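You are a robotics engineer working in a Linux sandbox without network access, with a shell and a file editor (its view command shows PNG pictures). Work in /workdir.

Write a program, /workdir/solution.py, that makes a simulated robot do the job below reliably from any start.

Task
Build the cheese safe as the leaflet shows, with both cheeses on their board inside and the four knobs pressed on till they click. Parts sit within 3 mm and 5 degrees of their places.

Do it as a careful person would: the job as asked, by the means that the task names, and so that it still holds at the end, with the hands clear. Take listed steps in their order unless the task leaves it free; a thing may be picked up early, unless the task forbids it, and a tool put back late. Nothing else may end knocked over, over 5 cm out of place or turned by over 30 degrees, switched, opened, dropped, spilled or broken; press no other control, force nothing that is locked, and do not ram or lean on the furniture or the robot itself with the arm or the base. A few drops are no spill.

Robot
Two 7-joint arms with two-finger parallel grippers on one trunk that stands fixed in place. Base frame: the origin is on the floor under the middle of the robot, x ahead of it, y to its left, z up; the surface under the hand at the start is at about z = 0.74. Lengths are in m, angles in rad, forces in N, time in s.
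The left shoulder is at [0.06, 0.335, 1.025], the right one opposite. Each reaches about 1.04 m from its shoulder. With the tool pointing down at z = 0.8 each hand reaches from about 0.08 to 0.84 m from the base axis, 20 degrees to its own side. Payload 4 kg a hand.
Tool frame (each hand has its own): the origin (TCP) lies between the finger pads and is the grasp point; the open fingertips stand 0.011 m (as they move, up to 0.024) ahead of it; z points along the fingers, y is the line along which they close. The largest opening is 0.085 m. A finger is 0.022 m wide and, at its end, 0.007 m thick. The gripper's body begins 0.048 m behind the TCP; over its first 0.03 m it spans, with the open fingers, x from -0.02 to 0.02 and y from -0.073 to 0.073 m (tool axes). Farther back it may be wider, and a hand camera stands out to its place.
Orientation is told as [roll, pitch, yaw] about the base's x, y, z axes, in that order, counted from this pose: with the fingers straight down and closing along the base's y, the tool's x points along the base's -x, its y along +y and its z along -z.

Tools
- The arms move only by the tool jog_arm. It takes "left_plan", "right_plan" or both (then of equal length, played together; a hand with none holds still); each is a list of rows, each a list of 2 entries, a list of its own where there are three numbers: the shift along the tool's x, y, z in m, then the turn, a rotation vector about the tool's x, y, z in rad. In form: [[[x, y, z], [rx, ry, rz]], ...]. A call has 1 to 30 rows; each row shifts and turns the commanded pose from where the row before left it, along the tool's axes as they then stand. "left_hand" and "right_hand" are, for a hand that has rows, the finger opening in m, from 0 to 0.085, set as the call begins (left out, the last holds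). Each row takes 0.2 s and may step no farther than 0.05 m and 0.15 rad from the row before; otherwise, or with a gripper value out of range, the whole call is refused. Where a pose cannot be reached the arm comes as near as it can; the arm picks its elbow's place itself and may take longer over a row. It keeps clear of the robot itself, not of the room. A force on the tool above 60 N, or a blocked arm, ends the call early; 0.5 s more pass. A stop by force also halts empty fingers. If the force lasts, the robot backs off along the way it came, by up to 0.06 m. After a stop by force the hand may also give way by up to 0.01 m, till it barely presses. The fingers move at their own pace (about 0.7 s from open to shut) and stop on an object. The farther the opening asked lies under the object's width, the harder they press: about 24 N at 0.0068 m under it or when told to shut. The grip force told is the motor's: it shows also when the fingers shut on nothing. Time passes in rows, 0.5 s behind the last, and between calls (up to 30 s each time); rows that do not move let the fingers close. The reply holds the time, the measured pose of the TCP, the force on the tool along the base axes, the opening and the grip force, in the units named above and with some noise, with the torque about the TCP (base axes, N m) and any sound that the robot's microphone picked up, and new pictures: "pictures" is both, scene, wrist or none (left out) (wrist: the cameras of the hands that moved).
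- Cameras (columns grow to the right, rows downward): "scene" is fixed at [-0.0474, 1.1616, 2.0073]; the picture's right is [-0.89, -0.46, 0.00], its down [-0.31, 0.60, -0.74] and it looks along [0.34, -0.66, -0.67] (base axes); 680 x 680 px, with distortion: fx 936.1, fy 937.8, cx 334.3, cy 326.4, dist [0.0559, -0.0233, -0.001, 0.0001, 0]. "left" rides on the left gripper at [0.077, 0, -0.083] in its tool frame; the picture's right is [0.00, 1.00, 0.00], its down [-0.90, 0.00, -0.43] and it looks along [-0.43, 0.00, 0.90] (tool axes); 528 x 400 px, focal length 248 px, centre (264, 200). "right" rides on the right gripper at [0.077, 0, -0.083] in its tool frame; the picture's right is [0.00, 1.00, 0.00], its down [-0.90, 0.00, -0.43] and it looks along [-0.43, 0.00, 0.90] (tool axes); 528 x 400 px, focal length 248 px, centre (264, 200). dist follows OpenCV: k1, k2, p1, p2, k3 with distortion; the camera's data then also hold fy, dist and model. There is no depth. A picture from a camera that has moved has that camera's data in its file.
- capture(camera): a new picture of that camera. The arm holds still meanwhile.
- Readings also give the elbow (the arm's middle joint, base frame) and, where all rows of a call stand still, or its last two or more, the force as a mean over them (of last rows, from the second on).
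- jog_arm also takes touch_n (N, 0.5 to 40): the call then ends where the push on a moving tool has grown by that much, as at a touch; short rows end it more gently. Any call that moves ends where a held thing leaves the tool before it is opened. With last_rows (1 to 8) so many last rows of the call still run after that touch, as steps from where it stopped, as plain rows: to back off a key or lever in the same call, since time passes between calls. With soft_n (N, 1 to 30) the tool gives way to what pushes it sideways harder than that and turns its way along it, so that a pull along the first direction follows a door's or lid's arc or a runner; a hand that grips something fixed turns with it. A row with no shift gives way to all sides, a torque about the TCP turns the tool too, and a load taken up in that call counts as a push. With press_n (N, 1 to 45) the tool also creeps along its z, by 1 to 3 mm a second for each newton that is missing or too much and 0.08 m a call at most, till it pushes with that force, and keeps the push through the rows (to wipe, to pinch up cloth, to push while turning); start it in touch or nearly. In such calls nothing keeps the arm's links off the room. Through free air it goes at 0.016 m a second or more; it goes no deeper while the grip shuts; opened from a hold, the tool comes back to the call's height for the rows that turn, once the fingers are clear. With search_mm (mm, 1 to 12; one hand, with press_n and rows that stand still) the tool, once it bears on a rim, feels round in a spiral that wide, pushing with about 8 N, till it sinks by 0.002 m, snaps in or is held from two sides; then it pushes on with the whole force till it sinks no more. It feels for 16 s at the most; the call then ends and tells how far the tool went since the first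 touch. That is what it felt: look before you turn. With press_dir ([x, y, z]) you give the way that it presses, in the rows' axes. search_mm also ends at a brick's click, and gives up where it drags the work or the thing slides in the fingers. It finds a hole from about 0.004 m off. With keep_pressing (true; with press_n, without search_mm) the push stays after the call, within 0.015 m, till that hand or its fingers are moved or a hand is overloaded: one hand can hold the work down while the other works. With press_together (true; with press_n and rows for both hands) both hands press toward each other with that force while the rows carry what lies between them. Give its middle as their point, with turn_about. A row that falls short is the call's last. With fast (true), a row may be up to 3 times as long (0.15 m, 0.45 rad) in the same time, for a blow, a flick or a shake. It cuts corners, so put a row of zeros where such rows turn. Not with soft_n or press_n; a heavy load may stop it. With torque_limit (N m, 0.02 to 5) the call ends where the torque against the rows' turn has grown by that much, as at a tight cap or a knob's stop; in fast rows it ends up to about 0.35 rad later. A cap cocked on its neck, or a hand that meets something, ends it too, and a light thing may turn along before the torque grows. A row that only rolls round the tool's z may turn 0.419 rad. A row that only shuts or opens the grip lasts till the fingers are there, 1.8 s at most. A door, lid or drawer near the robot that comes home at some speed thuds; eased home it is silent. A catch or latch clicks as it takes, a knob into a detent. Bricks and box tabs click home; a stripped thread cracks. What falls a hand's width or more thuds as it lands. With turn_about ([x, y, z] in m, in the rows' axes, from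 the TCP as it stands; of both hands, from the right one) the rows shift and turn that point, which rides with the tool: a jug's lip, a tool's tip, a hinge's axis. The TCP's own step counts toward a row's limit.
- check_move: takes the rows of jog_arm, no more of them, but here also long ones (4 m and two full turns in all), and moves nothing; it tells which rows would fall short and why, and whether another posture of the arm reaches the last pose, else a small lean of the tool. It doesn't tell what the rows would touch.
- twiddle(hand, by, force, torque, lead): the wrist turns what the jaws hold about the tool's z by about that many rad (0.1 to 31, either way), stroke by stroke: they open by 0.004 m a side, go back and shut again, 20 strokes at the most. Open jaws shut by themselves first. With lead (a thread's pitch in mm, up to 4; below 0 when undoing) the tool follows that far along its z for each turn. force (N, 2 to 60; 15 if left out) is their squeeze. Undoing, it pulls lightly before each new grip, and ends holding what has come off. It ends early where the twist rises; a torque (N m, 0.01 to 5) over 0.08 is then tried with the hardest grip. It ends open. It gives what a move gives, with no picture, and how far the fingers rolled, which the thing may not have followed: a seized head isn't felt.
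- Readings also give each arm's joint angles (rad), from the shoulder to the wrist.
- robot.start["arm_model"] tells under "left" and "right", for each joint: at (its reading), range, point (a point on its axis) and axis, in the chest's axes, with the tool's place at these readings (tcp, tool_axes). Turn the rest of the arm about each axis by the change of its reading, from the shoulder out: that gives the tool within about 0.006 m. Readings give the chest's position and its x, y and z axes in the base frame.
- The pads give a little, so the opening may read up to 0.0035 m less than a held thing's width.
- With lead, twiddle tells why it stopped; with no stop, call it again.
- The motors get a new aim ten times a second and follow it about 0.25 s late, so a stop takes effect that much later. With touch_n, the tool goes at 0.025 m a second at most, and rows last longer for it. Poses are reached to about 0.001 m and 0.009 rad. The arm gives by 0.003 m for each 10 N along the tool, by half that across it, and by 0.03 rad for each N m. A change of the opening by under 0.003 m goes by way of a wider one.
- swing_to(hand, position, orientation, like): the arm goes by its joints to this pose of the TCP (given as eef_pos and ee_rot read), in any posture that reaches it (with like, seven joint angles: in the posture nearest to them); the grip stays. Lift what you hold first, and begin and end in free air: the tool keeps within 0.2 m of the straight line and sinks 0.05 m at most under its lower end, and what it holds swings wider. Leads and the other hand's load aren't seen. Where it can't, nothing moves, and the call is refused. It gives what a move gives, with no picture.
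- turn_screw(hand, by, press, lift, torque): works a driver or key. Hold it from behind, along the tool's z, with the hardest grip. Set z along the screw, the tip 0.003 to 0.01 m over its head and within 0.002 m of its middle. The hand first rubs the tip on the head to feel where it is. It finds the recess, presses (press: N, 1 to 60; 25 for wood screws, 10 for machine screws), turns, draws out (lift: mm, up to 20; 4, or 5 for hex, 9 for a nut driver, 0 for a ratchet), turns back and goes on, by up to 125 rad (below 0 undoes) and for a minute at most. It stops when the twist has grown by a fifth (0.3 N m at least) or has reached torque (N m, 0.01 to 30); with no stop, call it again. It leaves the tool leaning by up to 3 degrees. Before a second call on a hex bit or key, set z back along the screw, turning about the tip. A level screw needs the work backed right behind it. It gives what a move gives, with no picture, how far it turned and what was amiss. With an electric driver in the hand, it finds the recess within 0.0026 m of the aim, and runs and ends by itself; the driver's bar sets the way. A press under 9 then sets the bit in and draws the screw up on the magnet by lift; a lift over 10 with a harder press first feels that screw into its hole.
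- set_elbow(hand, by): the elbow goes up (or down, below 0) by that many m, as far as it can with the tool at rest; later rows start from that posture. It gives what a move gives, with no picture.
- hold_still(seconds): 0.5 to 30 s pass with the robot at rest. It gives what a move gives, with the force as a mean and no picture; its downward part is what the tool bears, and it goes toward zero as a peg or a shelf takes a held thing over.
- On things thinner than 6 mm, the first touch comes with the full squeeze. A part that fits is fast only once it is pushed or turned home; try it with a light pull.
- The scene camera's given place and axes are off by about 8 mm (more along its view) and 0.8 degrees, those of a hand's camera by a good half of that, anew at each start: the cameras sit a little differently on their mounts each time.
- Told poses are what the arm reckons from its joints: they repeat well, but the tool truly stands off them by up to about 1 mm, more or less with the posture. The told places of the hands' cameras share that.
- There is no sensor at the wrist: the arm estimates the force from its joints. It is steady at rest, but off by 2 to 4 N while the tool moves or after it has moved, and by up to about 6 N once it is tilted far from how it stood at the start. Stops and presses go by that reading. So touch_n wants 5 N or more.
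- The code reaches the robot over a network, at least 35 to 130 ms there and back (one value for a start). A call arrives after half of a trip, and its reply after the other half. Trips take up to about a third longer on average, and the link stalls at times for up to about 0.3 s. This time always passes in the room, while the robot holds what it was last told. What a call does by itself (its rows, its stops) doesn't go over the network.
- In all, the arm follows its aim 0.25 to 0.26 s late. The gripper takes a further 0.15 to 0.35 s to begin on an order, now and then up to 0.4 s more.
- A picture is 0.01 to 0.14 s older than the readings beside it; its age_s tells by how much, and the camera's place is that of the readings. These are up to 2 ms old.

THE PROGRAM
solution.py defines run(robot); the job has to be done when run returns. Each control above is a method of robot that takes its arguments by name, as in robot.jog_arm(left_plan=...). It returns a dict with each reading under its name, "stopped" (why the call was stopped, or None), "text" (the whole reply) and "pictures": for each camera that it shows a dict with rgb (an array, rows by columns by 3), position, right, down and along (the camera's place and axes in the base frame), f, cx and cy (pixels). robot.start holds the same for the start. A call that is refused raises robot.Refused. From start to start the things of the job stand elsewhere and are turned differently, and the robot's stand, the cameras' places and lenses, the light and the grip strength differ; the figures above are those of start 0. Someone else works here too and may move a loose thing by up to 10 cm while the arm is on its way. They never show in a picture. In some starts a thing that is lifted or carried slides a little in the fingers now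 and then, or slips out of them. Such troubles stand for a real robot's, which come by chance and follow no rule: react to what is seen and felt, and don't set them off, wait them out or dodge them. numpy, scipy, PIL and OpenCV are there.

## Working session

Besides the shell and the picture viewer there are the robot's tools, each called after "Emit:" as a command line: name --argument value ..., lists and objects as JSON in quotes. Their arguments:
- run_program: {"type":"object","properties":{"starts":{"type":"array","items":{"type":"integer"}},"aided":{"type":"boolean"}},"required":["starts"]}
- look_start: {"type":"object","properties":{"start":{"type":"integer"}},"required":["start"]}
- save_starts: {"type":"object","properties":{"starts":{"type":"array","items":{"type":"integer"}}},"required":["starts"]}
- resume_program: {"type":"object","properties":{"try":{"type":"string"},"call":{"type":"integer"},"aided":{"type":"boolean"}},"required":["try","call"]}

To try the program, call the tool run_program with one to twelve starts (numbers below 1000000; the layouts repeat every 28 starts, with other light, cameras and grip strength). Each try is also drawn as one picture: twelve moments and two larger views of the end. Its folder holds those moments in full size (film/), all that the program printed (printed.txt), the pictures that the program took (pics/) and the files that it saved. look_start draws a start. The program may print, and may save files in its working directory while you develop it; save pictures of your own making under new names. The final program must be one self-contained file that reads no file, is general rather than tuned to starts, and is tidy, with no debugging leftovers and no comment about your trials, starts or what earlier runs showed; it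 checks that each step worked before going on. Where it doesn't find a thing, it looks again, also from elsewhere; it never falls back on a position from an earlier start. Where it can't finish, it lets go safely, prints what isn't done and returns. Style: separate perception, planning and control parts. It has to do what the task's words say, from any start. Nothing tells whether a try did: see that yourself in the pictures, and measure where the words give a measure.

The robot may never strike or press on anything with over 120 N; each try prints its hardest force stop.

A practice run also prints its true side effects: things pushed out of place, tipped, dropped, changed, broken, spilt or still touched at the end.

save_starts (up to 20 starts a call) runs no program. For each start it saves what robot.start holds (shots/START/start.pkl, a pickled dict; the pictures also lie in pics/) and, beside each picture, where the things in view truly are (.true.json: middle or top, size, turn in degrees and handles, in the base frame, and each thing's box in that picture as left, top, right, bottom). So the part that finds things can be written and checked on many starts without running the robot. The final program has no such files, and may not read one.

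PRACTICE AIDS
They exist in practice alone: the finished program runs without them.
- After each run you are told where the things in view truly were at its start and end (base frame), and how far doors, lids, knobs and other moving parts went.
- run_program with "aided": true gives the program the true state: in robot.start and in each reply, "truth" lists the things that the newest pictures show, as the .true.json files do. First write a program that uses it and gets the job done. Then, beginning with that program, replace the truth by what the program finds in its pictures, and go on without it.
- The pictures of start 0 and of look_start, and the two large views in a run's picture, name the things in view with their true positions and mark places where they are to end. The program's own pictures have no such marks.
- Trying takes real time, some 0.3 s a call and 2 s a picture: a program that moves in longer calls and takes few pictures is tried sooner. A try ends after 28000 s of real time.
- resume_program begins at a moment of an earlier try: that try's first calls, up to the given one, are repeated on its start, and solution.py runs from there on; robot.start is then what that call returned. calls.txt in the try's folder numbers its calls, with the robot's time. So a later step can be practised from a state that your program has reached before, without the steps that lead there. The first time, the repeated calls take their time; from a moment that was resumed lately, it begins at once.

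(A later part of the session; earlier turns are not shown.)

```bash
cd /workdir/dev; sed -n 371,740p src/30_perception.py
```

```text
        self.crests = np.zeros_like(self.contrast)
        left, middle, right = self.contrast[:, :-2], self.contrast[:, 1:-1], self.contrast[:, 2:]
        self.crests[:, 1:-1] = ((middle >= left) & (middle > right)) * middle ** 2 / (middle ** 2 + 8 ** 2)

    def jacobian(self, frame):
        """How the samples move across their edges, in pixels, as the things shift and turn along a frame's axes."""
        return np.c_[self.slopes @ frame[:3, :3], np.cross(self.points - frame[:3, 3], self.slopes) @ frame[:3, :3]]

    def nearest(self, expected, width):
        """For each sample the offset of the best edge near the expected offset, and how far it is trusted."""
        trust = self.crests * np.exp(-0.5 * ((self.offsets - expected[:, None]) / width) ** 2)
        rows, index = np.arange(len(trust)), np.clip(trust.argmax(axis=1), 1, len(self.offsets) - 2)
        left, middle, right = (self.contrast[rows, index + step] for step in (-1, 0, 1))
        fine = np.clip(0.5 * (left - right) / np.minimum(left - 2 * middle + right, -1e-9), -1, 1)
        return self.offsets[index] + self.STEP * fine, trust[rows, index]


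def best_step(edges, jacobians, slack):
    """The step on a grid over the loosest directions that lays the most samples on edges."""
    pixels = 2 * slack * np.sqrt(np.mean(np.vstack(jacobians) ** 2, axis=0))
    counts = np.clip(np.round(pixels / 1.5), 0, 8).astype(int)
    counts[np.argsort(pixels)[:2]] = 0
    while np.prod(2 * counts + 1) > 6000:
        counts[np.argmin(np.where(counts > 0, pixels / np.maximum(counts, 1), np.inf))] -= 1
    grid = np.array(list(itertools.product(*[np.arange(-n, n + 1) / max(n, 1) for n in counts])))
    blur = max(np.max(pixels / np.maximum(counts, 1) * (counts > 0)) / 2, 0.75)
    score = 0
    for edge, jacobian in zip(edges, jacobians):
        near = np.exp(-0.5 * ((edge.offsets[:, None] - edge.offsets) / blur) ** 2)
        chance = np.minimum(edge.crests @ near, 1)
        chance[:, [0, -1]] = 0
        index = np.round((jacobian @ (2 * slack * grid).T - edge.offsets[0]) / edge.STEP).astype(int)
        score = score + np.take_along_axis(chance, np.clip(index, 0, len(edge.offsets) - 1), axis=1).sum(axis=0)
    return 2 * slack * grid[np.argmax(score * (1 - 0.03 * np.sum(grid ** 2, axis=1)))]


def settle_on_edges(edges, jacobians, slack, drift, widths):
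    """The step that lays the samples on their edges, by least squares; drift is how far things have come already."""
    step, weight = np.zeros(len(slack)), min(1, 25 * len(slack) / sum(len(edge.points) for edge in edges))
    for width in widths:
        normal, pull = np.diag(slack ** -2.0), -drift / slack ** 2
        for edge, jacobian in zip(edges, jacobians):
            offsets, trust = edge.nearest(jacobian @ step, width)
            trust = trust * weight
            normal, pull = normal + jacobian.T @ (trust[:, None] * jacobian), pull + jacobian.T @ (trust * offsets)
        step = np.linalg.solve(normal, pull)
    return step


@dataclass
class Fit:
    """How things have to move to lie on their edges, the share of samples that then do, and their number.

    With too few samples in view a fit tells nothing: it is neither good nor bad.
    """
    change: np.ndarray
    support: float
    samples: int
    telling: bool = False

    @property
    def good(self):
        return self.telling and self.support > FOUND

    @property
    def bad(self):
        return self.telling and self.support <= FOUND

    @property
    def merit(self):
        return self.support * self.telling

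    def after(self, start):
        """The same fit, for the things as they were before they were moved by start."""
        return replace(self, change=self.change @ start)


def fit(things, views, others, frame, slack):
    """Fits things, as one rigid group, to the edges in some views."""
    drift, change = np.zeros(6), np.eye(4)
    size = max(np.linalg.norm(thing.skin - frame[:3, 3], axis=1).max() for thing in things)
    for widths in (None, (2, 1.5, 1, 1), (1, 0.7, 0.7, 0.7)):
        moved, edges = [thing.moved(change) for thing in things], []
        for view in views:
            scale = view.focal / np.linalg.norm(things[0].centre - view.eye)
            reach = 4 if widths else min(2.5 * scale * (slack[:3].max() + size * slack[3:].max()) + 3, 60)
            edges.append(Edges(view, moved, others, reach))
        samples = sum(len(edge.points) for edge in edges)
        if samples < 8:
            return Fit(np.eye(4), 0, samples)
        jacobians = [edge.jacobian(change @ frame) for edge in edges]
        step = settle_on_edges(edges, jacobians, slack, drift, widths) if widths else best_step(edges, jacobians, slack)
        drift, change = drift + step, change @ frame @ twist(step) @ inverse(frame)
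    support = sum(edge.nearest(jacobian @ step, 0.8)[1].sum() for edge, jacobian in zip(edges, jacobians)) / samples
    return Fit(change, support, samples, samples >= (14 if things[0].shape is KNOB else 25))


def calibrate(camera, views, groups):
    """Finds how a camera sits on its hand from groups of things seen from several sides; gives the groups' heights."""
    slack = np.r_[MOUNT, np.tile(ROUGHLY * (1, 1, 0.5, 1, 1, 1), len(groups))]
    frames = [group[0].pose for group in groups]
    camera.mount, sightings = np.eye(4), []
    for view, (index, group) in itertools.product(views, enumerate(groups)):
        found = fit(group, [view], sum(groups[:index] + groups[index + 1:], []), frames[index], ROUGHLY)
        if found.samples >= 60 and found.support > FOUND:
            sightings.append((view, index, inverse(view.told) @ found.change @ frames[index]))

    def placed(drift):
        return twist(drift[:6]), [frame @ twist(step) for frame, step in zip(frames, drift[6:].reshape(-1, 6))]

    def misfit(drift):
        mount, poses = placed(drift)
        errors = [(view.told @ mount @ seen - poses[index])[:3] * (0.06, 0.06, 0, 1) for view, index, seen in sightings]
        return np.r_[np.ravel(errors) / MM, drift / slack]

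    drift = least_squares(misfit, np.zeros(len(slack)), loss="soft_l1", x_scale=slack).x
    for widths in ((2, 2, 1.5, 1), (1, 0.7, 0.7)):
        camera.mount, poses = placed(drift)
        moved = [[thing.moved(now @ inverse(was)) for thing in group] for group, now, was in zip(groups, poses, frames)]
        edges, jacobians = [], []
        for view, index, _ in sightings:
            edges.append(Edges(view, moved[index], sum(moved[:index] + moved[index + 1:], []), 5))
            jacobian = np.zeros((len(edges[-1].points), len(groups) + 1, 6))
            jacobian[:, 0], jacobian[:, index + 1] = -edges[-1].jacobian(view.pose), edges[-1].jacobian(poses[index])
            jacobians.append(jacobian.reshape(-1, len(slack)))
        drift = drift + settle_on_edges(edges, jacobians, slack, drift, widths)
    camera.mount, poses = placed(drift)
    return [poses[index][2, 3] for _, index, _ in sightings]


class Bench:
    """What is known of the table and of the things on it."""

    AREA = (0.25, -0.9), (1.15, 0.7)

    def __init__(self):
        self.height = 0.74
        self.outline = None
        self.things = []

    def named(self, *names):
        return [thing for thing in self.things if thing.name in names]

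    def family(self, thing):
        """A thing and all that it carries."""
        return [thing] + [member for other in self.things if other.holder is thing for member in self.family(other)]

    def besides(self, *things):
        """The other things whose places are known."""
        return [other for other in self.things if other not in things and not other.astray]

    def move(self, thing, change):
        for member in self.family(thing):
            member.pose = change @ member.pose

    def margin(self, point):
        """How far a point lies inside the table's outline."""
        return cv2.pointPolygonTest(self.outline, (float(point[0]), float(point[1])), True)

    def places(self, group, views, known, area=AREA):
        """Where the colours suggest that a group of things stands, as it now rests: (score, move), the best first."""
        leader = group[0]
        home = upright(*-leader.centre[:2])
        turns = leader.shape.symmetry if len(group) == 1 and tilt_of(leader.pose) < 0.1 else 1
        yaws = np.arange(0, 360 / turns, 6) * DEG if turns else [0]
        places = Chart(views, *area, known).search([thing.moved(home) for thing in group], yaws)
        middle, least = leader.skin.mean(axis=0), 0.4 * leader.shape.size[:2].min()
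        return [(score, move @ home) for score, move in places if self.margin(apply(move @ home, middle)) > least]

    def find(self, group, views, known, area=AREA):
        """The best fit of a group of things at or near the places that suit its colours."""
        slack = np.maximum(ON_TABLE, np.r_[group[0].shape.size[:2] / 20, np.zeros(4)])

        def fit_from(move):
            moved = [thing.moved(move) for thing in group]
            return fit(moved, views, known, upright(*moved[0].centre, yaw_of(moved[0].pose)), slack).after(move)

        places = self.places(group, views, known, area)[:6]
        best, merit = Fit(np.eye(4), 0, 0), 0
        for score, move in places:
            if score > max(merit, 0.6 * places[0][0]):
                found = fit_from(move)
                if found.support < SURE:
                    others = [shifted(move, turn(angle * DEG * Z) @ X * 14 * MM) for angle in range(0, 360, 60)]
                    others += [turned(move, np.pi * Z, apply(move, group[0].centre))] * (group[0].shape is POST_RACK)
                    found = fit_from(max(found, *map(fit_from, others), key=lambda found: found.merit).change)
                if score * found.support > merit:
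                    best, merit = found, score * found.support
        return best

    def face_grooves(self, post, views):
        """Turns a post's model by quarter turns till its grooves lie where the views show dark strips."""
        strip = np.array([(11, 0, z) for z in range(30, 101, 10)] + [(8, 0, POST_TOP + 0.1)] * 3) * MM
        darkness = np.zeros(4)
        for quarter, view in itertools.product(range(4), views):
            frame = post.pose @ upright(yaw=quarter * np.pi / 2)
            points = apply(frame, strip[:, None] + np.outer((-7.2, 0, 7.2), Y) * MM)
            seen = view.shows(points.reshape(-1, 3), [post, *self.besides(post)]).reshape(-1, 3).all(axis=1)
            pixels = view.project(points)
            left, middle, right = np.log(sample(view.rgb, pixels).sum(axis=2) + 20).T
            width = np.linalg.norm(pixels[:, 0] - pixels[:, 2], axis=1)
            darkness[quarter] += np.sum(seen * width * (np.clip(np.minimum(left, right) - middle, 0, 0.5) - 0.15))
        post.pose = post.pose @ upright(yaw=np.argmax(darkness + np.roll(darkness, -1) + (5, 0, 0, 0)) * np.pi / 2)

    def calibrate(self, views, landmarks):
        """Finds how the cameras sit on the hands, and how high the table is."""
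        own_views = {view.camera: [other for other in views if other.camera is view.camera] for view in views}
        self.height = np.median(sum([calibrate(camera, own, landmarks) for camera, own in own_views.items()], []))

    def discover(self, views):
        """Calibrates the cameras and finds all things in the views; tells which it can't find."""
        self.things, self.outline = [], Chart(views, *self.AREA).table(self.height)
        landmarks = []
        for group in kit(self.height)[:5]:
            for _, move in self.places(group, views, sum(landmarks, []))[:1]:
                landmarks.append([thing.moved(move) for thing in group])
        self.calibrate(views, landmarks)
        self.outline, missing = Chart(views, *self.AREA).table(self.height), []
        for group in kit(self.height):
            found = self.find(group, views, self.things)
            if found.merit < LIKELY:
                missing.append(group[0].name)
                continue
            self.things += group
            self.move(group[0], found.change)
        standing = [thing for thing in self.things if not thing.holder]
        self.calibrate(views, [self.family(thing) for thing in standing[:5]])
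        for thing in standing:
            self.track(thing, views)
        for post in self.named("post"):
            self.face_grooves(post, views)
        return missing

    def track(self, thing, views, lead=0.1):
        """Refits a thing, with all that it carries, near where it is thought to be."""
        if not (thing.holder or thing.fallen):
            self.move(thing, upright(*thing.pose[:2, 3], self.height, yaw_of(thing.pose)) @ inverse(thing.pose))
        group = [member for member in self.family(thing) if member is thing or not member.astray]
        slacks = (SEATED, ASKEW) if thing.holder or thing.fallen else (UNMOVED, ON_TABLE)
        fits = [fit(group, views, self.besides(*group), thing.pose, slack) for slack in slacks]
        return self.accept(thing, *fits, lead)

    def track_held(self, thing, views, pads, rolls):
        """Refits a thing that may have rolled between the pads, slid down, or swung about them."""
        shape, others = thing.shape, self.besides(thing)
        firm, slid = fit([thing], views, others, pads, ROLLED if rolls else HELD), Fit(np.eye(4), 0, 0)
        slack = PIVOTED if shape is ROOF else SLID if shape.symmetry else SUNK
        wide = np.arange(0.3, 1.25 if shape.slender else 0.4, 0.15)
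        for swings in [(0, -0.15, 0.15), (*wide, *-wide)] if shape.symmetry else [(0,)]:
            if max(firm.merit, slid.merit) < (0.55 if slid.samples else 0.85):
                for sink, swing in itertools.product((-6, 2, 10, 18, 26), swings):
                    start = turned(pose(-sink * MM * lane(pads)), swing * pads[:3, 1], pads[:3, 3])
                    found = fit([thing.moved(start)], views, others, pads, slack).after(start)
                    slid = max(slid, found, key=lambda found: found.merit)
        return self.accept(thing, firm, slid)

    def accept(self, thing, likely, unlikely, lead=0.1):
        """Moves a thing by the likely fit, unless the other one is better by some lead; gives the chosen fit."""
        lead *= 0.5 if likely.bad else 1.5 if thing.holder else 1
        found = unlikely if unlikely.good and unlikely.support > likely.support + lead else likely
        if found.good:
            self.move(thing, found.change)
        return found

    def support_at(self, part, place, views):
        """How well the views agree with a part at a certain pose."""
        return fit([Thing(part.name, part.shape, place)], views, self.besides(part), place, SEATED).merit

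    def track_guide(self, guide, drawn, view):
        """Refits a part that guides another, starting from its drawn place, if enough of it is in view."""
        change = drawn @ inverse(guide.pose)
        found = fit([guide.moved(change)], [view], self.besides(guide), drawn, SEATED)
        if found.good and found.samples >= 40:
            guide.pose = found.change @ drawn

    def discord(self, thing, view):
        """The fit of a thing, which one arm has measured, to a view from the other arm."""
        group = self.family(thing)
        return fit(group, [view], self.besides(*group), pose(group[-1].centre), OTHER_ARM)

    def relocate(self, thing, views, distance):
        """Searches the views for a thing that has been moved by up to that distance; tells whether it is found."""
        group = self.family(thing)
        reach = distance + np.linalg.norm(thing.shape.size[:2]) / 2
        found = self.find(group, views, self.besides(*group), (thing.centre[:2] - reach, thing.centre[:2] + reach))
        if found.merit > LIKELY:
            self.move(thing, found.change)
        return found.merit > LIKELY

    def sightings(self, part, views, swarm):
        """Where a part may be, each place with its merit: in its haunts, upright on the table, or lying in any way."""
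        others, shape = self.besides(part), part.shape
        for holder, offset in (part.haunt, *part.haunts):
            trial = Thing(part.name, shape, holder.pose @ offset if holder else offset, holder)
            slacks = (SEATED, ASKEW) if holder or tilt_of(trial.pose) > 0.1 else (UNMOVED, ON_TABLE)
            found = self.accept(trial, *[fit([trial], views, others, trial.pose, slack) for slack in slacks])
            yield found.merit + (0.1 if holder else 0.02), trial
        if not shape.slender:
            trial = Thing(part.name, shape, upright(z=self.height))
            found = self.find([trial], views, others)
            yield found.merit + 0.02, trial.moved(found.change)
        slack = np.r_[np.full(3, 2.5 * MM), 2.5 * MM / shape.radii]
        for guise in itertools.chain(*map(swarm.guises, swarm.search())):
            trial = Thing(part.name, shape, guise)
            for _ in range(2):
                found = fit([trial], views, others, trial.pose @ pose(shape.centre), slack)
                trial = trial.moved(found.change)
            yield found.merit, trial

    def has_room(self, trial, others):
        """Whether a part can be at a pose: over the table, not where its twin is, and not sunk into other things."""
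        if trial.skin[:, 2].min() < self.height - 4 * MM or self.margin(trial.centre) < 0:
            return False
        if trial.holder or trial.shape.symmetry:
            twins = [other for other in others if other.shape is trial.shape]
            return all(np.linalg.norm(twin.centre - trial.centre) > 5 * MM for twin in twins)
        return all(other.distance(trial.centre) > trial.shape.size.min() / 2 - 3 * MM for other in others)

    def recover(self, part, views):
        """Searches the views for a part that may have fallen; tells whether it is found.

        A faint sighting will do where other views have shown the same.
        """
        def near(points, distance):
            return any(np.linalg.norm(trial.centre - point) < distance for point in points)

        swarm, best, most = Swarm(self, part, views), None, 0.45
        glimpses = [point for point, view in part.glimpses if view not in views]
        for merit, trial in self.sightings(part, views, swarm):
            credit = swarm.credit(trial.pose)
            worth = merit + 0.1 * credit + 0.18 * near(glimpses, 7 * MM) - 0.2 * near(part.mirages, 0.03)
            telling = merit > FOUND and (credit > 0.5 or not part.shape.symmetry)
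            if telling and worth > most and self.has_room(trial, self.besides(part)):
                best, most = trial, worth
        part.glimpses += ((best.centre, views[0]),) if best else ()
        if most < 0.68:
            return False
        part.pose = best.pose @ part.shape.flip if part.shape.reversible and best.pose[2, 2] < 0 else best.pose
        standing = tilt_of(part.pose) < 0.2 and part.skin[:, 2].min() < self.height + 3 * MM
        part.holder, part.fallen = best.holder, not (standing or best.holder)
        if part.shape is POST:
            self.face_grooves(part, views)
        if not part.holder:
            self.track(part, views)
        return True

    def misses(self, thing, views):
        """Whether a thing isn't where it should be; unless its holder keeps it fast, it is refitted too."""
        if not thing.holder or thing.shape is CHEESE:
            return self.track(thing, views).bad
        found = fit([thing], views, self.besides(thing), thing.pose, SEATED)
        return found.samples >= 50 and found.support < GONE

    def review(self, views, distance=0.5):
        """Brings all things that the views show up to date; tells which of those that are astray it can't find."""
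        for thing in self.named("base", "post rack", "panel rack", "leaflet"):
            if thing.astray or self.misses(thing, views):
                thing.astray &= not (self.track(thing, views).merit > LIKELY or self.relocate(thing, views, distance))
        doubtful = [part for part in self.named(*PARTS) if not part.astray and self.misses(part, views)]
        for part in self.named(*PARTS):
            part.astray = part.astray and not self.recover(part, views)
        missing = [thing.name for thing in self.things if thing.astray]
        for part in doubtful:
            if not (missing and part.holder) and self.misses(part, views):
                self.recover(part, views)
        return missing
```

```bash
cd /workdir/dev; cat src/50_control.py; sed -n 1,260p src/60_job.py
```

```text
# ======================================================================================
# Control
# ======================================================================================

class Arm:
    """One arm: its readings, its camera, and the motions that it makes."""

    DOWN = np.diag([-1.0, 1, -1])

    def __init__(self, robot, side):
        start = robot.start
        self.robot, self.side, self.outward = robot, side, 1 if side == "left" else -1
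        self.linkage = Linkage(start["arm_model"][side], pose(start["chest position"], np.array(start["chest axes"]).T))
        self.camera, self.sounds = Camera(), []
        self.read(start)
        self.aim = self.tool

    def read(self, reply):
        own = {name.split("_", 1)[1]: value for name, value in reply.items() if name.startswith(self.side + "_")}
        self.tool = pose(own["eef_pos"], Rotation.from_euler("xyz", own["ee_rot"]).as_matrix() @ self.DOWN)
        self.angles, self.force = np.array(own["joint angles"]), np.array(own["force"])
        self.opening, self.squeeze = own["width"], own["finger_force"]
        self.stopped = reply.get("stopped")
        self.sounds += re.findall(r"\w+", str(reply.get("heard", "")))
        if picture := (reply.get("pictures") or {}).get(self.side):
            self.view = View(picture, self.camera, self.tool, self.opening)

    def call(self, name, **arguments):
        try:
            self.read(getattr(self.robot, name)(**arguments))
        except self.robot.Refused as refusal:
            raise Mishap(f"the {self.side} arm refused a move: {refusal}") from refusal

    def swing(self, target):
        """Goes by the joints to a pose in free air, elbow up."""
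        angles = self.linkage.posture(target)
        if angles is None:
            raise Mishap(f"the {self.side} arm can't reach there")
        self.sweep(target, angles)

    def sweep(self, target, angles, splits=2):
        """Goes to a pose in about that posture; where the way is refused, by way of its middle."""
        try:
            self.call("swing_to", hand=self.side, position=target[:3, 3].tolist(), like=angles.tolist(),
                      orientation=Rotation.from_matrix(target[:3, :3] @ self.DOWN).as_euler("xyz").tolist())
            self.aim = self.tool if self.stopped else target
        except Mishap:
            if not splits:
                raise
            self.unwind()
            midway = (self.angles + angles) / 2
            halfway = pose((self.tool + target)[:3, 3] / 2, self.linkage.forward(midway)[0][:3, :3])
            self.sweep(halfway, midway, splits - 1)
            self.sweep(target, angles, splits - 1)

    def unwind(self):
        """Turns the joints off the ends of their ranges, from where no swing can start."""
        angles = np.clip(self.angles, self.linkage.low + 0.3, self.linkage.high - 0.3)
        if np.abs(angles - self.angles).max() > 0.15:
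            self.follow(self.linkage.forward(angles)[0])

    def follow(self, *path, opening=None, pace=0.045, rest=1, look=False, **options):
        """Moves the tool along a path and rests for some rows; tells whether it came to the end."""
        poses = stepped([self.aim, *path], pace, 0.14)
        poses += [(poses or [self.aim])[-1]] * rest
        if opening is not None:
            options[self.side + "_hand"] = float(np.clip(opening, 0, 0.085))
        while poses:
            part, poses = poses[:30], poses[30:]
            steps = [inverse(a) @ b for a, b in zip([self.aim, *part], part)]
            rows = [[step[:3, 3].tolist(), turn_vector(step[:3, :3]).tolist()] for step in steps]
            options[self.side + "_plan"] = rows
            self.call("jog_arm", **options, **({"pictures": "wrist"} if look and not poses else {}))
            stopped, short = self.stopped, np.max(np.divide(gap(self.tool, part[-1]), (6 * MM, 0.04)))
            if stopped and "left the tool" in stopped:
                self.call("hold_still", seconds=0.8)
            self.aim = self.tool if stopped or short > 1 else part[-1]
            if stopped or short > 2.5:
                return False
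            if poses and short > 1:
                poses = stepped([self.aim, poses[0]], pace, 0.14) + poses[1:]
        return True

    def look(self):
        self.follow(look=True)
        return self.view

    def lift(self, height, **options):
        """Goes straight up, or down, leaning only where the reach calls for it."""
        path = stepped([self.aim, shifted(self.aim, height * Z)], 0.02, 1)
        return self.follow(*map(self.linkage.eased, path), **options)

    def holds(self, width):
        """Whether the fingers press on something of about that width."""
        return self.squeeze > 1 and abs(self.opening - width) < min(width / 2, 5 * MM)

    def corrected(self, target):
        """The aim that brings the tool to the target, if the arm stands off its aim as it does now."""
        return target @ inverse(self.tool) @ self.aim

    def shut(self):
        self.follow(opening=0, rest=6)

    def open(self, opening):
        self.follow(opening=opening, rest=5)

    def grip_gently(self, width):
        """Closes the fingers on a soft thing in small steps, till they just hold it."""
        for under in np.arange(1.5, 4.5, 0.3) * MM:
            self.follow(opening=width - under, rest=4)
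            if self.squeeze > 2.5:
                return

    def press(self, force, *path, rest=10, **options):
        """Pushes straight down with that force, at rest or along a path."""
        self.follow(*path, press_n=force, press_dir=(-Z @ self.aim[:3, :3]).tolist(), rest=rest, **options)
        self.aim = self.tool


# ======================================================================================
# The job
# ======================================================================================

class Worker:
    """Both arms at the bench: getting about, and finding things."""

    SURVEYS = ((((0.62, 0.06, 1.12), 0, 25), ((0.66, 0.02, 1.04), -90, 10),
                ((0.62, -0.04, 1.02), 90, 10), ((0.56, -0.12, 1.02), -140, 0)),
               (((0.56, 0.22, 1.06), -20, 15), ((0.68, -0.1, 1.04), 10, 20),
                ((0.5, 0.05, 1.04), 140, 0), ((0.46, -0.05, 1.04), -60, 5)))

    def __init__(self, robot):
        self.arms = [Arm(robot, "left"), Arm(robot, "right")]
        self.arm, self.helper = self.arms
        self.bench = Bench()
        self.planner = Planner(self.bench)
        self.load = None
        self.watched = None

    @property
    def free_air(self):
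        """The height from which on a hand may swing."""
        return self.bench.height + (0.33 if self.load else 0.25)

    def rise(self, arm, height):
        if height - arm.aim[2, 3] > 5 * MM:
            arm.lift(height - arm.aim[2, 3], rest=0)

    def park(self, arm):
        place = hand_pose((0.36, arm.outward * 0.56, 1.08), arm.outward * 0.6)
        if gap(arm.tool, place)[0] > 0.02:
            self.rise(arm, self.bench.height + 0.25)
            arm.swing(place)

    def use(self, arm):
        """Makes room for one arm by parking the other."""
        if self.watched:
            self.park(self.helper)
        self.arm, self.helper = self.arms if arm is self.arms[0] else self.arms[::-1]
        self.watched = None
        self.park(self.helper)

    def carry(self):
        """Brings the model of the held thing along with the hand, if it is still there."""
        if self.load:
            thing, hold, grip, _ = self.load
            thing.pose = self.arm.tool @ hold
            if not self.arm.holds(grip.width):
                self.load = None
                thing.pose = shifted(thing.pose, (self.bench.height - thing.skin[:, 2].min()) * Z)
                raise Mishap(f"the {thing.name} fell out of the fingers", thing)

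    def move(self, *path, **options):
        """Follows a path on which nothing should be met."""
        arrived = self.arm.follow(*path, **options)
        self.carry()
        if not arrived:
            raise Mishap(f"the {self.arm.side} arm was stopped on its way")

    def cross(self, end, opening=None, look=False):
        """Goes over all things till the hand is above a pose; gives the rest of the way down."""
        arm = self.arm
        spread = round(opening or arm.opening, 3)
        route = self.planner.route(arm.linkage, arm.angles, arm.aim, end, spread, self.load)
        if route is None or not self.load and abs(arm.angles[2]) > 0.35:
            if gateway := self.planner.gateway(arm.linkage, end, self.free_air, spread, self.load):
                self.rise(arm, self.free_air)
                self.carry()
                arm.swing(gateway[0])
                route = gateway[1]
        if route is None:
            raise Mishap(f"there is no way for the {arm.side} arm")
        self.move(*route[0], opening=opening, pace=0.026 if self.load else 0.048, look=look)
        return route[1]

    def travel(self, end, opening=None):
        """Goes over all things to a pose, feeling its way down, and looks from there."""
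        self.move(*self.cross(end, opening), touch_n=12, look=True)

    def overview(self, survey):
        """Pictures of the whole table, from both hands."""
        views = []
        for arm, middle in zip(self.arms, (0.15, -0.3)):
            self.use(arm)
            self.rise(arm, self.free_air)
            for (x, y, z), heading, pitch in survey:
                arm.swing(hand_pose((x, middle + arm.outward * y, z), arm.outward * heading * DEG, pitch * DEG))
                views.append(arm.look())
        return views

    def survey(self, study):
        """Has a method of the bench study the whole table, from more sides if it misses something."""
        views = []
        for survey in self.SURVEYS:
            views += self.overview(survey)
            missing = study(views)
            if not missing:
                return
        raise Mishap("not found: " + ", ".join(missing))

    def look_round(self, thing, spot):
        """Studies the table round a spot from several sides."""
        views = []
        for arm, lookout in self.planner.lookouts(self.arms, thing, spot):
            with suppress(Mishap):
                self.use(arm)
                self.travel(lookout, 0.085)
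                views.append(arm.view)
        if views:
            self.bench.review(views, 0.15)

    def comb(self, thing):
        """Searches the whole table for a thing: from above, where it was glimpsed, and in the nooks."""
        with suppress(Mishap):
            self.survey(self.bench.review)
        for spot in [point for point, _ in thing.glimpses[-1:]] + self.planner.nooks():
            if thing.astray:
                self.look_round(thing, spot)
        if thing.astray:
            raise Mishap(f"the {thing.name} is nowhere to be found")

    def search(self, thing):
        """Looks for a thing that has been moved or dropped: from round about, and else all over the table.

        What is found from afar is looked at again from nearby.
        """
        spots = []
        while len(spots) < 4 and all(np.linalg.norm((thing.centre - spot)[:2]) > 0.05 for spot in spots):
            spots.append(thing.centre)
            thing.astray, thing.mirages = True, ()
            self.look_round(thing, thing.centre)
            if thing.astray:
                thing.mirages = spots[1:]
                self.comb(thing)

    def see(self, thing):
        """Updates a thing, and what it stands in, from the last view, in which it has to be about where it was."""
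        if thing.holder:
            self.see(thing.holder)
        found = self.bench.track(thing, [self.arm.view])
        if found.bad:
            raise Mishap(f"the {thing.name} isn't where it was", thing)
        thing.astray = False
        return found

    def watch(self, seat):
        """Has the other arm look at a seat from the side."""
        if seat.carrier and not self.watched:
            point = apply(seat.goal, PARTS[seat.name].centre) + 0.75 * seat.hover * Z
            for post in self.planner.watchposts(self.helper, self.arm, point)[:5]:
                with suppress(Mishap):
                    self.helper.swing(post)
                    self.watched = seat.carrier
                    return

    def views(self):
        """The last view, and one from the arm that watches, made to agree with it on where the carrier stands."""
        if self.watched:
            side = self.helper.look()
            found = self.bench.discord(self.watched, side)
            if found.good:
                side.told = inverse(found.change) @ side.told
                return [self.arm.view, side]
        return [self.arm.view]


class Handler(Worker):
    """Takes things up and puts them into seats."""

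    def reach(self, pick):
        """Brings the open fingers round a thing."""
        arm, thing, grip = pick.arm, pick.thing, pick.grip
        way = lane(thing.pose @ grip.onset)

        def grasp(rise=0.0):
            return arm.linkage.eased(shifted(thing.pose @ grip.onset, rise * way))

        def check(leeway, grooves=False):
            planned = grasp()
            self.see(thing)
            if grooves:
                self.bench.face_grooves(thing, [arm.view])
            if np.greater(gap(planned, grasp()), (leeway, 20 * DEG)).any():
                raise Mishap(f"the {thing.name} stands otherwise than was thought")

        above = np.max((thing.skin - (thing.pose @ grip.pads)[:3, 3]) @ way) + 35 * MM
        self.use(arm)
        self.travel(grasp(above), grip.opening)
        check(12 * MM, thing.shape is POST)
        arm.follow(grasp(above - 20 * MM), rest=0)
        if arm.follow(grasp(), touch_n=10, look=True):
            check(4 * MM)
            if gap(arm.tool, grasp())[0] > 1.5 * MM:
                arm.follow(arm.corrected(grasp()))
        elif not thing.fallen or gap(arm.tool, grasp())[0] > 4 * MM:
            arm.follow(shifted(arm.aim, above * way))
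            raise Mishap(f"the hand met something at the {thing.name}", thing)
        else:
            arm.follow(shifted(arm.aim, 1.5 * MM * way))

    def gripped(self, pick):
        """The load of a hand that has just shut: the pads have centred the thing and turned it square to them."""
        error = along_pads(inverse(pick.arm.tool) @ pick.thing.pose @ pick.grip.tool)
        return Load(pick.thing, error @ inverse(pick.grip.tool), pick.grip, pick.thing.pose)

    def take(self, pick):
        """Grips a thing and draws it out of its place."""
        arm, thing, grip = pick.arm, pick.thing, pick.grip
        self.reach(pick)
        if grip.outward:
            arm.follow(arm.aim @ pose(13 * MM * Z), touch_n=5, rest=3)
            arm.follow(arm.aim @ pose(1.2 * MM * Z))
            for opening in (3.5 * MM, 0.3 * MM, -3 * MM):
                arm.follow(opening=grip.width + opening, rest=4)
        if thing.shape is CHEESE:
            arm.grip_gently(grip.width)
        else:
            arm.shut()
        if not arm.holds(grip.width):
            self.give_up(pick, f"the fingers missed the {thing.name}")
        load, low = self.gripped(pick), arm.tool
        arm.follow(arm.linkage.eased(shifted(arm.aim, Planner.DRAW * lane(arm.aim))), pace=0.008, rest=2)
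        if not arm.holds(grip.width):
            self.give_up(pick, f"the {thing.name} slipped out")
        if gap(arm.tool, low)[0] < Planner.DRAW / 2:
            arm.follow(low, touch_n=8)
            self.give_up(pick, f"the {thing.name} can't be drawn out")
        thing.holder, thing.fumbles, thing.glimpses, self.load = None, 0, (), load

    def give_up(self, pick, reason):
        """Draws the fingers off a thing that they have failed to take; other grips are favoured from then on."""
        pick.grip.cost += 0.3
        pick.thing.fumbles += 1
        pick.arm.open(pick.grip.opening)
        pick.arm.follow(pick.arm.linkage.eased(shifted(pick.arm.aim, 0.05 * lane(pick.arm.aim))))
        raise Mishap(reason, pick.thing)

    def see_load(self):
        """Measures how the thing sits in the hand."""
        self.carry()
        thing, _, grip, _ = self.load
        pads = self.arm.tool @ pads_in_tool(grip.width)
        if self.bench.track_held(thing, self.views(), pads, rolls=thing.shape is KNOB or grip.outward).bad:
            raise Mishap(f"the {thing.name} isn't to be made out in the hand")
        self.load = self.load._replace(hold=inverse(self.arm.tool) @ thing.pose)

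    def hand_over(self, plan):
        """Passes the held thing to the other hand."""
        giver, taker, thing = self.arm, plan.arm, plan.thing
        self.travel(plan.meeting @ inverse(self.load.hold))
        self.see_load()
        self.move(plan.meeting @ inverse(self.load.hold), pace=0.01)
        taker.swing(thing.pose @ plan.grip.tool @ pose(-Planner.REACH_IN * Z))
        for back in (65 * MM, 0):
            target = thing.pose @ plan.grip.tool @ pose(-back * Z)
            arrived = taker.follow(target, opening=plan.grip.opening, touch_n=7, look=True)
            if (found := self.bench.discord(thing, taker.view)).good:
```

```bash
cd /workdir/dev; sed -n 261,600p src/60_job.py
```

```text
                thing.pose = found.change @ thing.pose
        if arrived:
            taker.shut()
        if not (arrived and taker.holds(plan.grip.width)):
            taker.open(plan.grip.opening)
            taker.follow(taker.aim @ pose(-Planner.REACH_IN * Z))
            raise Mishap(f"the {thing.name} couldn't be handed over")
        self.load = self.gripped(plan)._replace(origin=self.load.origin)
        giver.open(plan.giver.grip.opening)
        giver.follow(giver.aim @ pose(-Planner.REACH_IN * Z), pace=0.015)
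        self.use(taker)

    def above(self, plan, rise, skew):
        """The tool's pose for the held thing that far above its goal, turned by skew about the end that is in view."""
        tool = shifted(plan.seat.spun(plan.spin) @ inverse(self.load.hold), rise * Z)
        return turned(tool, skew * Z, apply(tool, 0.05 * X))

    def see_seat(self, seat):
        if seat.carrier:
            self.see(seat.carrier)
        for guide in seat.guides:
            self.bench.track_guide(guide.part, guide.drawn, self.arm.view)

    def line_up(self, plan, skew):
        """Brings the held thing down to just above the mouth of its seat, measuring both on the way."""
        arm, seat, skin = self.arm, plan.seat, plan.thing.shape.skin
        for rise in (seat.hover, seat.depth + 3 * MM):
            target = self.above(plan, rise, skew)
            sink = plan.thing.skin[:, 2].min() - apply(target @ self.load.hold, skin)[:, 2].min()
            self.move(arm.linkage.eased(shifted(target, max(sink, 0) * Z)), target, touch_n=8, look=True)
            if seat.name != "roof":
                self.see_seat(seat)
            self.see_load()
        target, foot = self.above(plan, seat.depth + 3 * MM, skew), apply(self.load.hold, skin[skin[:, 2] < 5 * MM])
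        for _ in range(3):
            astray = np.linalg.norm((apply(arm.tool, foot) - apply(target, foot))[:, :2], axis=1).max()
            if astray < 0.8 * MM and gap(arm.tool, target)[1] < 0.012:
                break
            arm.follow(between(arm.aim, arm.corrected(target), 0.7))

    def still_up(self, seat):
        """How far the held thing is above its goal."""
        self.carry()
        return self.load.thing.centre[2] - apply(seat.goal, self.load.thing.shape.centre)[2]

    def push(self, seat, force):
        """Lowers the held thing till it bears; tells how far it then is above its goal."""
        self.arm.follow(shifted(self.arm.aim, -(self.still_up(seat) + 6 * MM) * Z), touch_n=force, rest=2)
        return self.still_up(seat)

    def enter_grooves(self):
        """Lowers a panel a little way, and checks that no corner has caught on a post and swung it in the fingers."""
        hold = self.load.hold
        free = self.arm.follow(shifted(self.arm.aim, -12 * MM * Z), touch_n=7, look=True)
        self.see_load()
        if not free or gap(hold, self.load.hold)[1] > 0.03:
            raise Mishap(f"the {self.load.thing.name} caught on a post")

    def lower(self, plan):
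        """Lowers the held thing into its seat, till it is felt to be all the way in."""
        arm, seat, heard = self.arm, plan.seat, len(self.arm.sounds)
        if seat.name == "cheese":
            arm.follow(shifted(arm.aim, -self.still_up(seat) * Z), touch_n=6)
        elif not seat.carrier:
            arm.follow(shifted(arm.aim, (self.bench.height - arm.aim[2, 3]) * Z), pace=0.004, touch_n=6)
        elif seat.name == "knob":
            for force in (7, 10, 14):
                if "snap" not in arm.sounds[heard:] and (force < 14 or self.still_up(seat) < 6 * MM):
                    self.push(seat, force)
        else:
            grooved = seat.guides and "panel" in seat.name
            if grooved:
                self.enter_grooves()
            if self.push(seat, 7) > max(seat.depth / 2, 3 * MM) and not grooved:
                arm.press(12, search_mm=4)
            if self.still_up(seat) > 3 * MM:
                self.push(seat, 10)
        short = self.still_up(seat) > np.clip(seat.depth / 2, 3.5 * MM, 7 * MM) and "snap" not in arm.sounds[heard:]
        if short and not self.looks_seated(plan):
            raise Mishap(f"the {seat.name} doesn't go in")

    def looks_seated(self, plan):
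        """Whether the views show the held thing in its seat rather than where the hand has it, as after a slide."""
        self.arm.look()
        views, places = self.views(), (plan.seat.spun(plan.spin), plan.thing.pose)
        seated, held = (self.bench.support_at(plan.thing, place, views) for place in places)
        return seated > max(held + 0.05, LIKELY)

    def try_seat(self, plan, skew):
        """Carries the held thing over its seat and puts it in; tells whether the grip still allows that."""
        seat = plan.seat
        self.cross(self.above(plan, seat.hover, skew), look=True)
        if skew or "panel" in seat.name:
            self.watch(seat)
        self.carry()
        if seat.name != "roof":
            self.see_seat(seat)
        self.see_load()
        slid = np.greater(gap(self.load.actual.pads, plan.grip.pads), (3 * MM, 3 * DEG)).any()
        if slid and not self.planner.allows(plan, self.load.actual):
            return False
        self.line_up(plan, skew)
        self.lower(plan)
        return True

    def insert(self, plan):
        """Brings the held thing into a seat and lets go of it."""
        thing, seat = plan.thing, plan.seat
        self.use(plan.arm)
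        for skew in (0, 0.008, -0.008):
            try:
                if not self.try_seat(plan, skew):
                    break
                thing.pose, thing.holder, seat.part = seat.spun(plan.spin), seat.carrier, thing
                thing.fallen = thing.astray = tilt_of(thing.pose) > 0.2
                return self.let_go(plan)
            except Mishap as mishap:
                if not self.load:
                    raise
                print(f"{mishap}; trying again")
                self.arm.lift(max(seat.hover - self.still_up(seat), 5 * MM), pace=0.01)
                self.carry()
                if seat.carrier and seat.carrier.astray:
                    self.arm.lift(0.06, look=True)
                    self.carry()
                    self.bench.relocate(seat.carrier, [self.arm.view], 0.13)
                    seat.carrier.astray = False
        raise Mishap(f"the {seat.name} can't be put in")

    def let_go(self, pick):
        """Opens the fingers, draws them off the thing and looks at it."""
        self.arm.open(pick.grip.opening)
        self.load = None
        self.arm.lift(pick.thing.skin[:, 2].max() - self.arm.tool[2, 3] + 58 * MM, look=True)

    def put_away(self):
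        """Puts the held thing into its rack or on the table, or at least sets it down without a fall."""
        thing, _, grip, _ = self.load
        with suppress(Mishap):
            if plan := self.planner.stowage(self.arm, self.load):
                self.insert(plan)
        thing.astray = True
        if self.load:
            self.arm.lift(self.bench.height - thing.skin[:, 2].min(), touch_n=6)
            self.carry()
            self.let_go(Pick(0, self.arm, thing, grip))

    def bring(self, plan):
        """Carries a transfer through; the hands are empty afterwards, come what may."""
        thing = plan.thing
        thing.haunts = thing.haunt, replace(thing, pose=plan.seat.spun(plan.spin), holder=plan.seat.carrier).haunt
        try:
            self.take(plan.giver or plan)
            plan.seat.part = None
            if plan.giver:
                self.hand_over(plan)
            self.insert(plan)
        finally:
            if self.load:
                self.put_away()

    def poke(self, pick, shift):
        """Pushes or drags a thing over the table with shut fingers, and finds it again."""
        arm, thing, way = pick.arm, pick.thing, unit(shift)
        self.reach(pick)
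        thing.fumbles, start = 0, arm.tool
        if pick.grip.outward:
            arm.follow(shifted(arm.aim, -20 * MM * Z), touch_n=5, rest=2)
            arm.press(9, shifted(arm.aim, shift + 10 * MM * way), pace=0.004, rest=1)
        else:
            arm.follow(shifted(arm.aim, shift + 10 * MM * way), touch_n=7)
        thing.pose = shifted(thing.pose, (arm.tool - start)[:3, 3] * (X + Y) - 10 * MM * way)
        arm.follow(shifted(arm.aim, 2 * MM * (Z - way)), arm.linkage.eased(shifted(arm.aim, 0.07 * Z)))
        self.search(thing)

    def slide(self, carrier, shift):
        """Slides the base or a rack over the table by a part that sits in it."""
        back, plans = inverse(carrier.pose), []
        for part in self.bench.family(carrier)[1:]:
            if part.shape.symmetry:
                there = Seat(part.name, carrier, back @ shifted(part.pose, shift))
                plans.append(self.planner.transfer(self.arms, [part], there, HANDLING[part.name].grips, 0))
        plan = min(filter(None, plans), key=lambda plan: plan.cost, default=None)
        if plan is None:
            raise Mishap(f"the {carrier.name} can't be shifted")
        self.reach(plan)
        self.arm.shut()
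        way, goal = unit(shift), carrier.pose[:3, 3] + shift
        for _ in range(3):
            rest = (goal - carrier.pose[:3, 3]) @ way
            if rest > 1.5 * MM:
                self.arm.follow(shifted(self.arm.aim, rest * way), pace=0.005, look=True)
                self.bench.move(carrier, pose(rest * way))
                self.bench.track(carrier, [self.arm.view], lead=0)
        self.arm.follow(shifted(self.arm.aim, -3 * MM * way))
        self.let_go(plan)
        self.see(plan.thing)


class Builder(Handler):
    """Takes the leaflet's steps one by one, looking before and after each."""

    TRIES = 14

    def __init__(self, robot):
        super().__init__(robot)
        self.seats = []
        self.homes = {}

    @property
    def open_seats(self):
        return [seat for seat in self.seats if not seat.done]

    def loose_parts(self, name):
        return [thing for thing in self.bench.named(name) if all(seat.part is not thing for seat in self.seats)]

    def bring_nearer(self, base):
        """Slides the base nearer, by the board in it, if the arms can't reach all seats; tells whether it did."""
        shift = self.planner.base_shift(self.arms, base, self.open_seats) if self.seats[0].done else 0 * X
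        if shift.any():
            self.slide(base, shift)
        return shift.any()

    def clear_way(self, seat, parts):
        """Slides a rack aside where it bars the way to a part, or else pushes the part into the open."""
        racks = [rack for rack in self.bench.named("post rack", "panel rack") if len(self.bench.family(rack)) > 1]
        if clearing := self.planner.way_clearing(self.arms, parts, seat, racks):
            self.homes.setdefault(clearing[0], clearing[0].centre)
            self.slide(*clearing)
        elif poke := first(self.planner.poke(self.arms, part) for part in parts if not part.holder):
            self.poke(*poke)
        else:
            raise Mishap(f"no {seat.name} can be brought to its place", max(parts, key=lambda part: part.fallen))

    def tidy(self):
        """Slides the racks back that have been moved aside by more than a little."""
        while self.homes:
            rack, home = self.homes.popitem()
            if np.linalg.norm(home - rack.centre) > 0.045:
                self.slide(rack, (home - rack.centre) * (X + Y))

    def choose(self, seat):
        """Plans the next move for a seat: with the part that is in it already, a fallen one, or any loose one."""
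        def rescue(things):
            return first(self.planner.rescue(self.arms, thing, seat) for thing in things)

        for _ in range(4):
            parts = [seat.part] if seat.part else self.loose_parts(seat.name)
            fallen, standing = [part for part in parts if part.fallen], [part for part in parts if not part.fallen]
            if poke := first(self.planner.poke(self.arms, part) for part in fallen if part.fumbles >= 2):
                self.poke(*poke)
                continue
            if plan := rescue(fallen) or self.planner.transfer(self.arms, standing, seat, HANDLING[seat.name].grips):
                return plan
            if not self.bring_nearer(seat.carrier):
                if plan := rescue(standing):
                    return plan
                self.clear_way(seat, parts)
        raise Mishap(f"the way to a {seat.name} is still barred")

    def clicked(self, seat, sounds):
        """Whether a knob is fast, by what was heard; a pop that isn't its own puts the other knobs in doubt."""
        fast = seat.clicked
        for sound in sounds:
            if sound == "pop" and not fast:
                for other in self.seats:
                    other.done &= other.name != "knob"
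            fast = {"snap": True, "pop": False}.get(sound, fast)
        return fast

    def fill(self, seat):
        """Brings a part into a seat, or a step nearer to it, and checks how it sits."""
        if seat is self.seats[1]:
            self.bring_nearer(seat.carrier)
        plan = self.choose(seat)
        if plan.seat.name == "roof" and plan.seat is seat and not seat.part:
            self.use(plan.arm)
            self.travel(shifted(seat.spun(plan.spin) @ plan.grip.tool, 24 * MM * Z), plan.grip.opening)
            self.see_seat(seat)
        plan.arm.sounds.clear()
        try:
            self.bring(plan)
        finally:
            seat.clicked = seat.name == "knob" and self.clicked(seat, plan.arm.sounds)
        found = self.bench.track(plan.thing, self.views())
        if not (found.good and found.support > (0.5 if seat.name == "cheese" else 0.6) and plan.seat.holds(plan.thing)):
            raise Mishap(f"the {seat.name} needs a closer look", plan.thing)
        if plan.seat is seat:
            if seat.name == "knob" and not seat.clicked:
                raise Mishap("the knob didn't click")
            seat.done = True
            self.tidy()

    def take_stock(self):
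        """Notes which seats hold their parts, after things have been found anew."""
        for seat in self.seats:
            if seat.done and seat.holds(seat.part, 5 * MM, 6 * DEG):
                continue
            if seat.part and not seat.holds(seat.part, 15 * MM, 30 * DEG):
                seat.part, seat.clicked = None, False
            for part in self.loose_parts(seat.name):
                if not seat.part and seat.holds(part, 15 * MM, 30 * DEG):
                    seat.part = part
            if seat.part:
                seat.part.holder, seat.part.fallen = seat.carrier, False
            fast = seat.clicked or seat.name != "knob"
            seat.done = bool(seat.part and seat.holds(seat.part, 3.5 * MM, 6 * DEG) and fast)

    def build(self):
        self.survey(self.bench.discover)
        self.seats, tries = leaflet_seats(self.bench.named("base")[0]), Counter()
        while self.open_seats:
            seat = self.open_seats[0]
            tries[seat] += 1
            if tries[seat] > self.TRIES:
                raise Mishap(f"giving up on a {seat.name}")
            try:
                self.fill(seat)
            except Mishap as mishap:
                print(f"{mishap}; looking again")
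                for thing in self.bench.things:
                    if thing.astray:
                        self.search(thing)
                if tries[seat] % 4 == 0:
                    self.survey(self.bench.review)
                self.take_stock()


def run(robot):
    builder = Builder(robot)
    try:
        builder.build()
    except (Mishap, ArithmeticError, LookupError, ValueError) as trouble:
        print(f"stopping: {trouble}")
    for arm in (builder.helper, builder.arm):
        with suppress(Mishap):
            builder.park(arm)
    left = [seat.name for seat in builder.open_seats] if builder.seats else list(PARTS)
    print("not in place: " + ", ".join(left) if left else "the cheese safe is built")
```

```bash
cd /workdir/dev; export OMP_NUM_THREADS=1; (time timeout 550 python k1.py "post,cheese,knob" 2 12 19) > /tmp/k1.out 2>&1 & cd /workdir/dev; (time timeout 550 python r1.py 034_start198) 2>&1 | tail -20; wait; tail -14 /tmp/k1.out
```

```text
34_198:30 v4 board [0.80 7.8 0mm t0/0 ] [0.75 -0.1 321mm t1/0 ] [0.42 3.1 17mm t0/0 ] 8s
34_198:233 v3 knob [0.97 2.0 1mm t0/0 ] [0.10 -0.5 431mm t0/0 ] [0.11 -1.8 67mm t0/0 ] 4s
34_198:243 v4 knob [0.98 2.4 1mm t0/0 ] [0.10 -0.4 431mm t0/0 ] [0.09 -2.4 67mm t0/0 ] 5s

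real	0m20.249s
user	0m19.532s
sys	0m0.470s
12 212 knob [ 0.5  -0.06] yaw -103 t83 FAIL ['no knob can be brought to its place'] [] 13s
19 219 knob [ 0.51 -0.05] yaw -10 t83 FAIL ['no knob can be brought to its place'] [] 27s
cheese 4 / 4 steps [0 0 4]
post 8 / 8 steps [0 5 3]
knob 6 / 8 steps [0 1 4 1]

real	2m50.854s
user	2m49.957s
sys	0m0.692s
```

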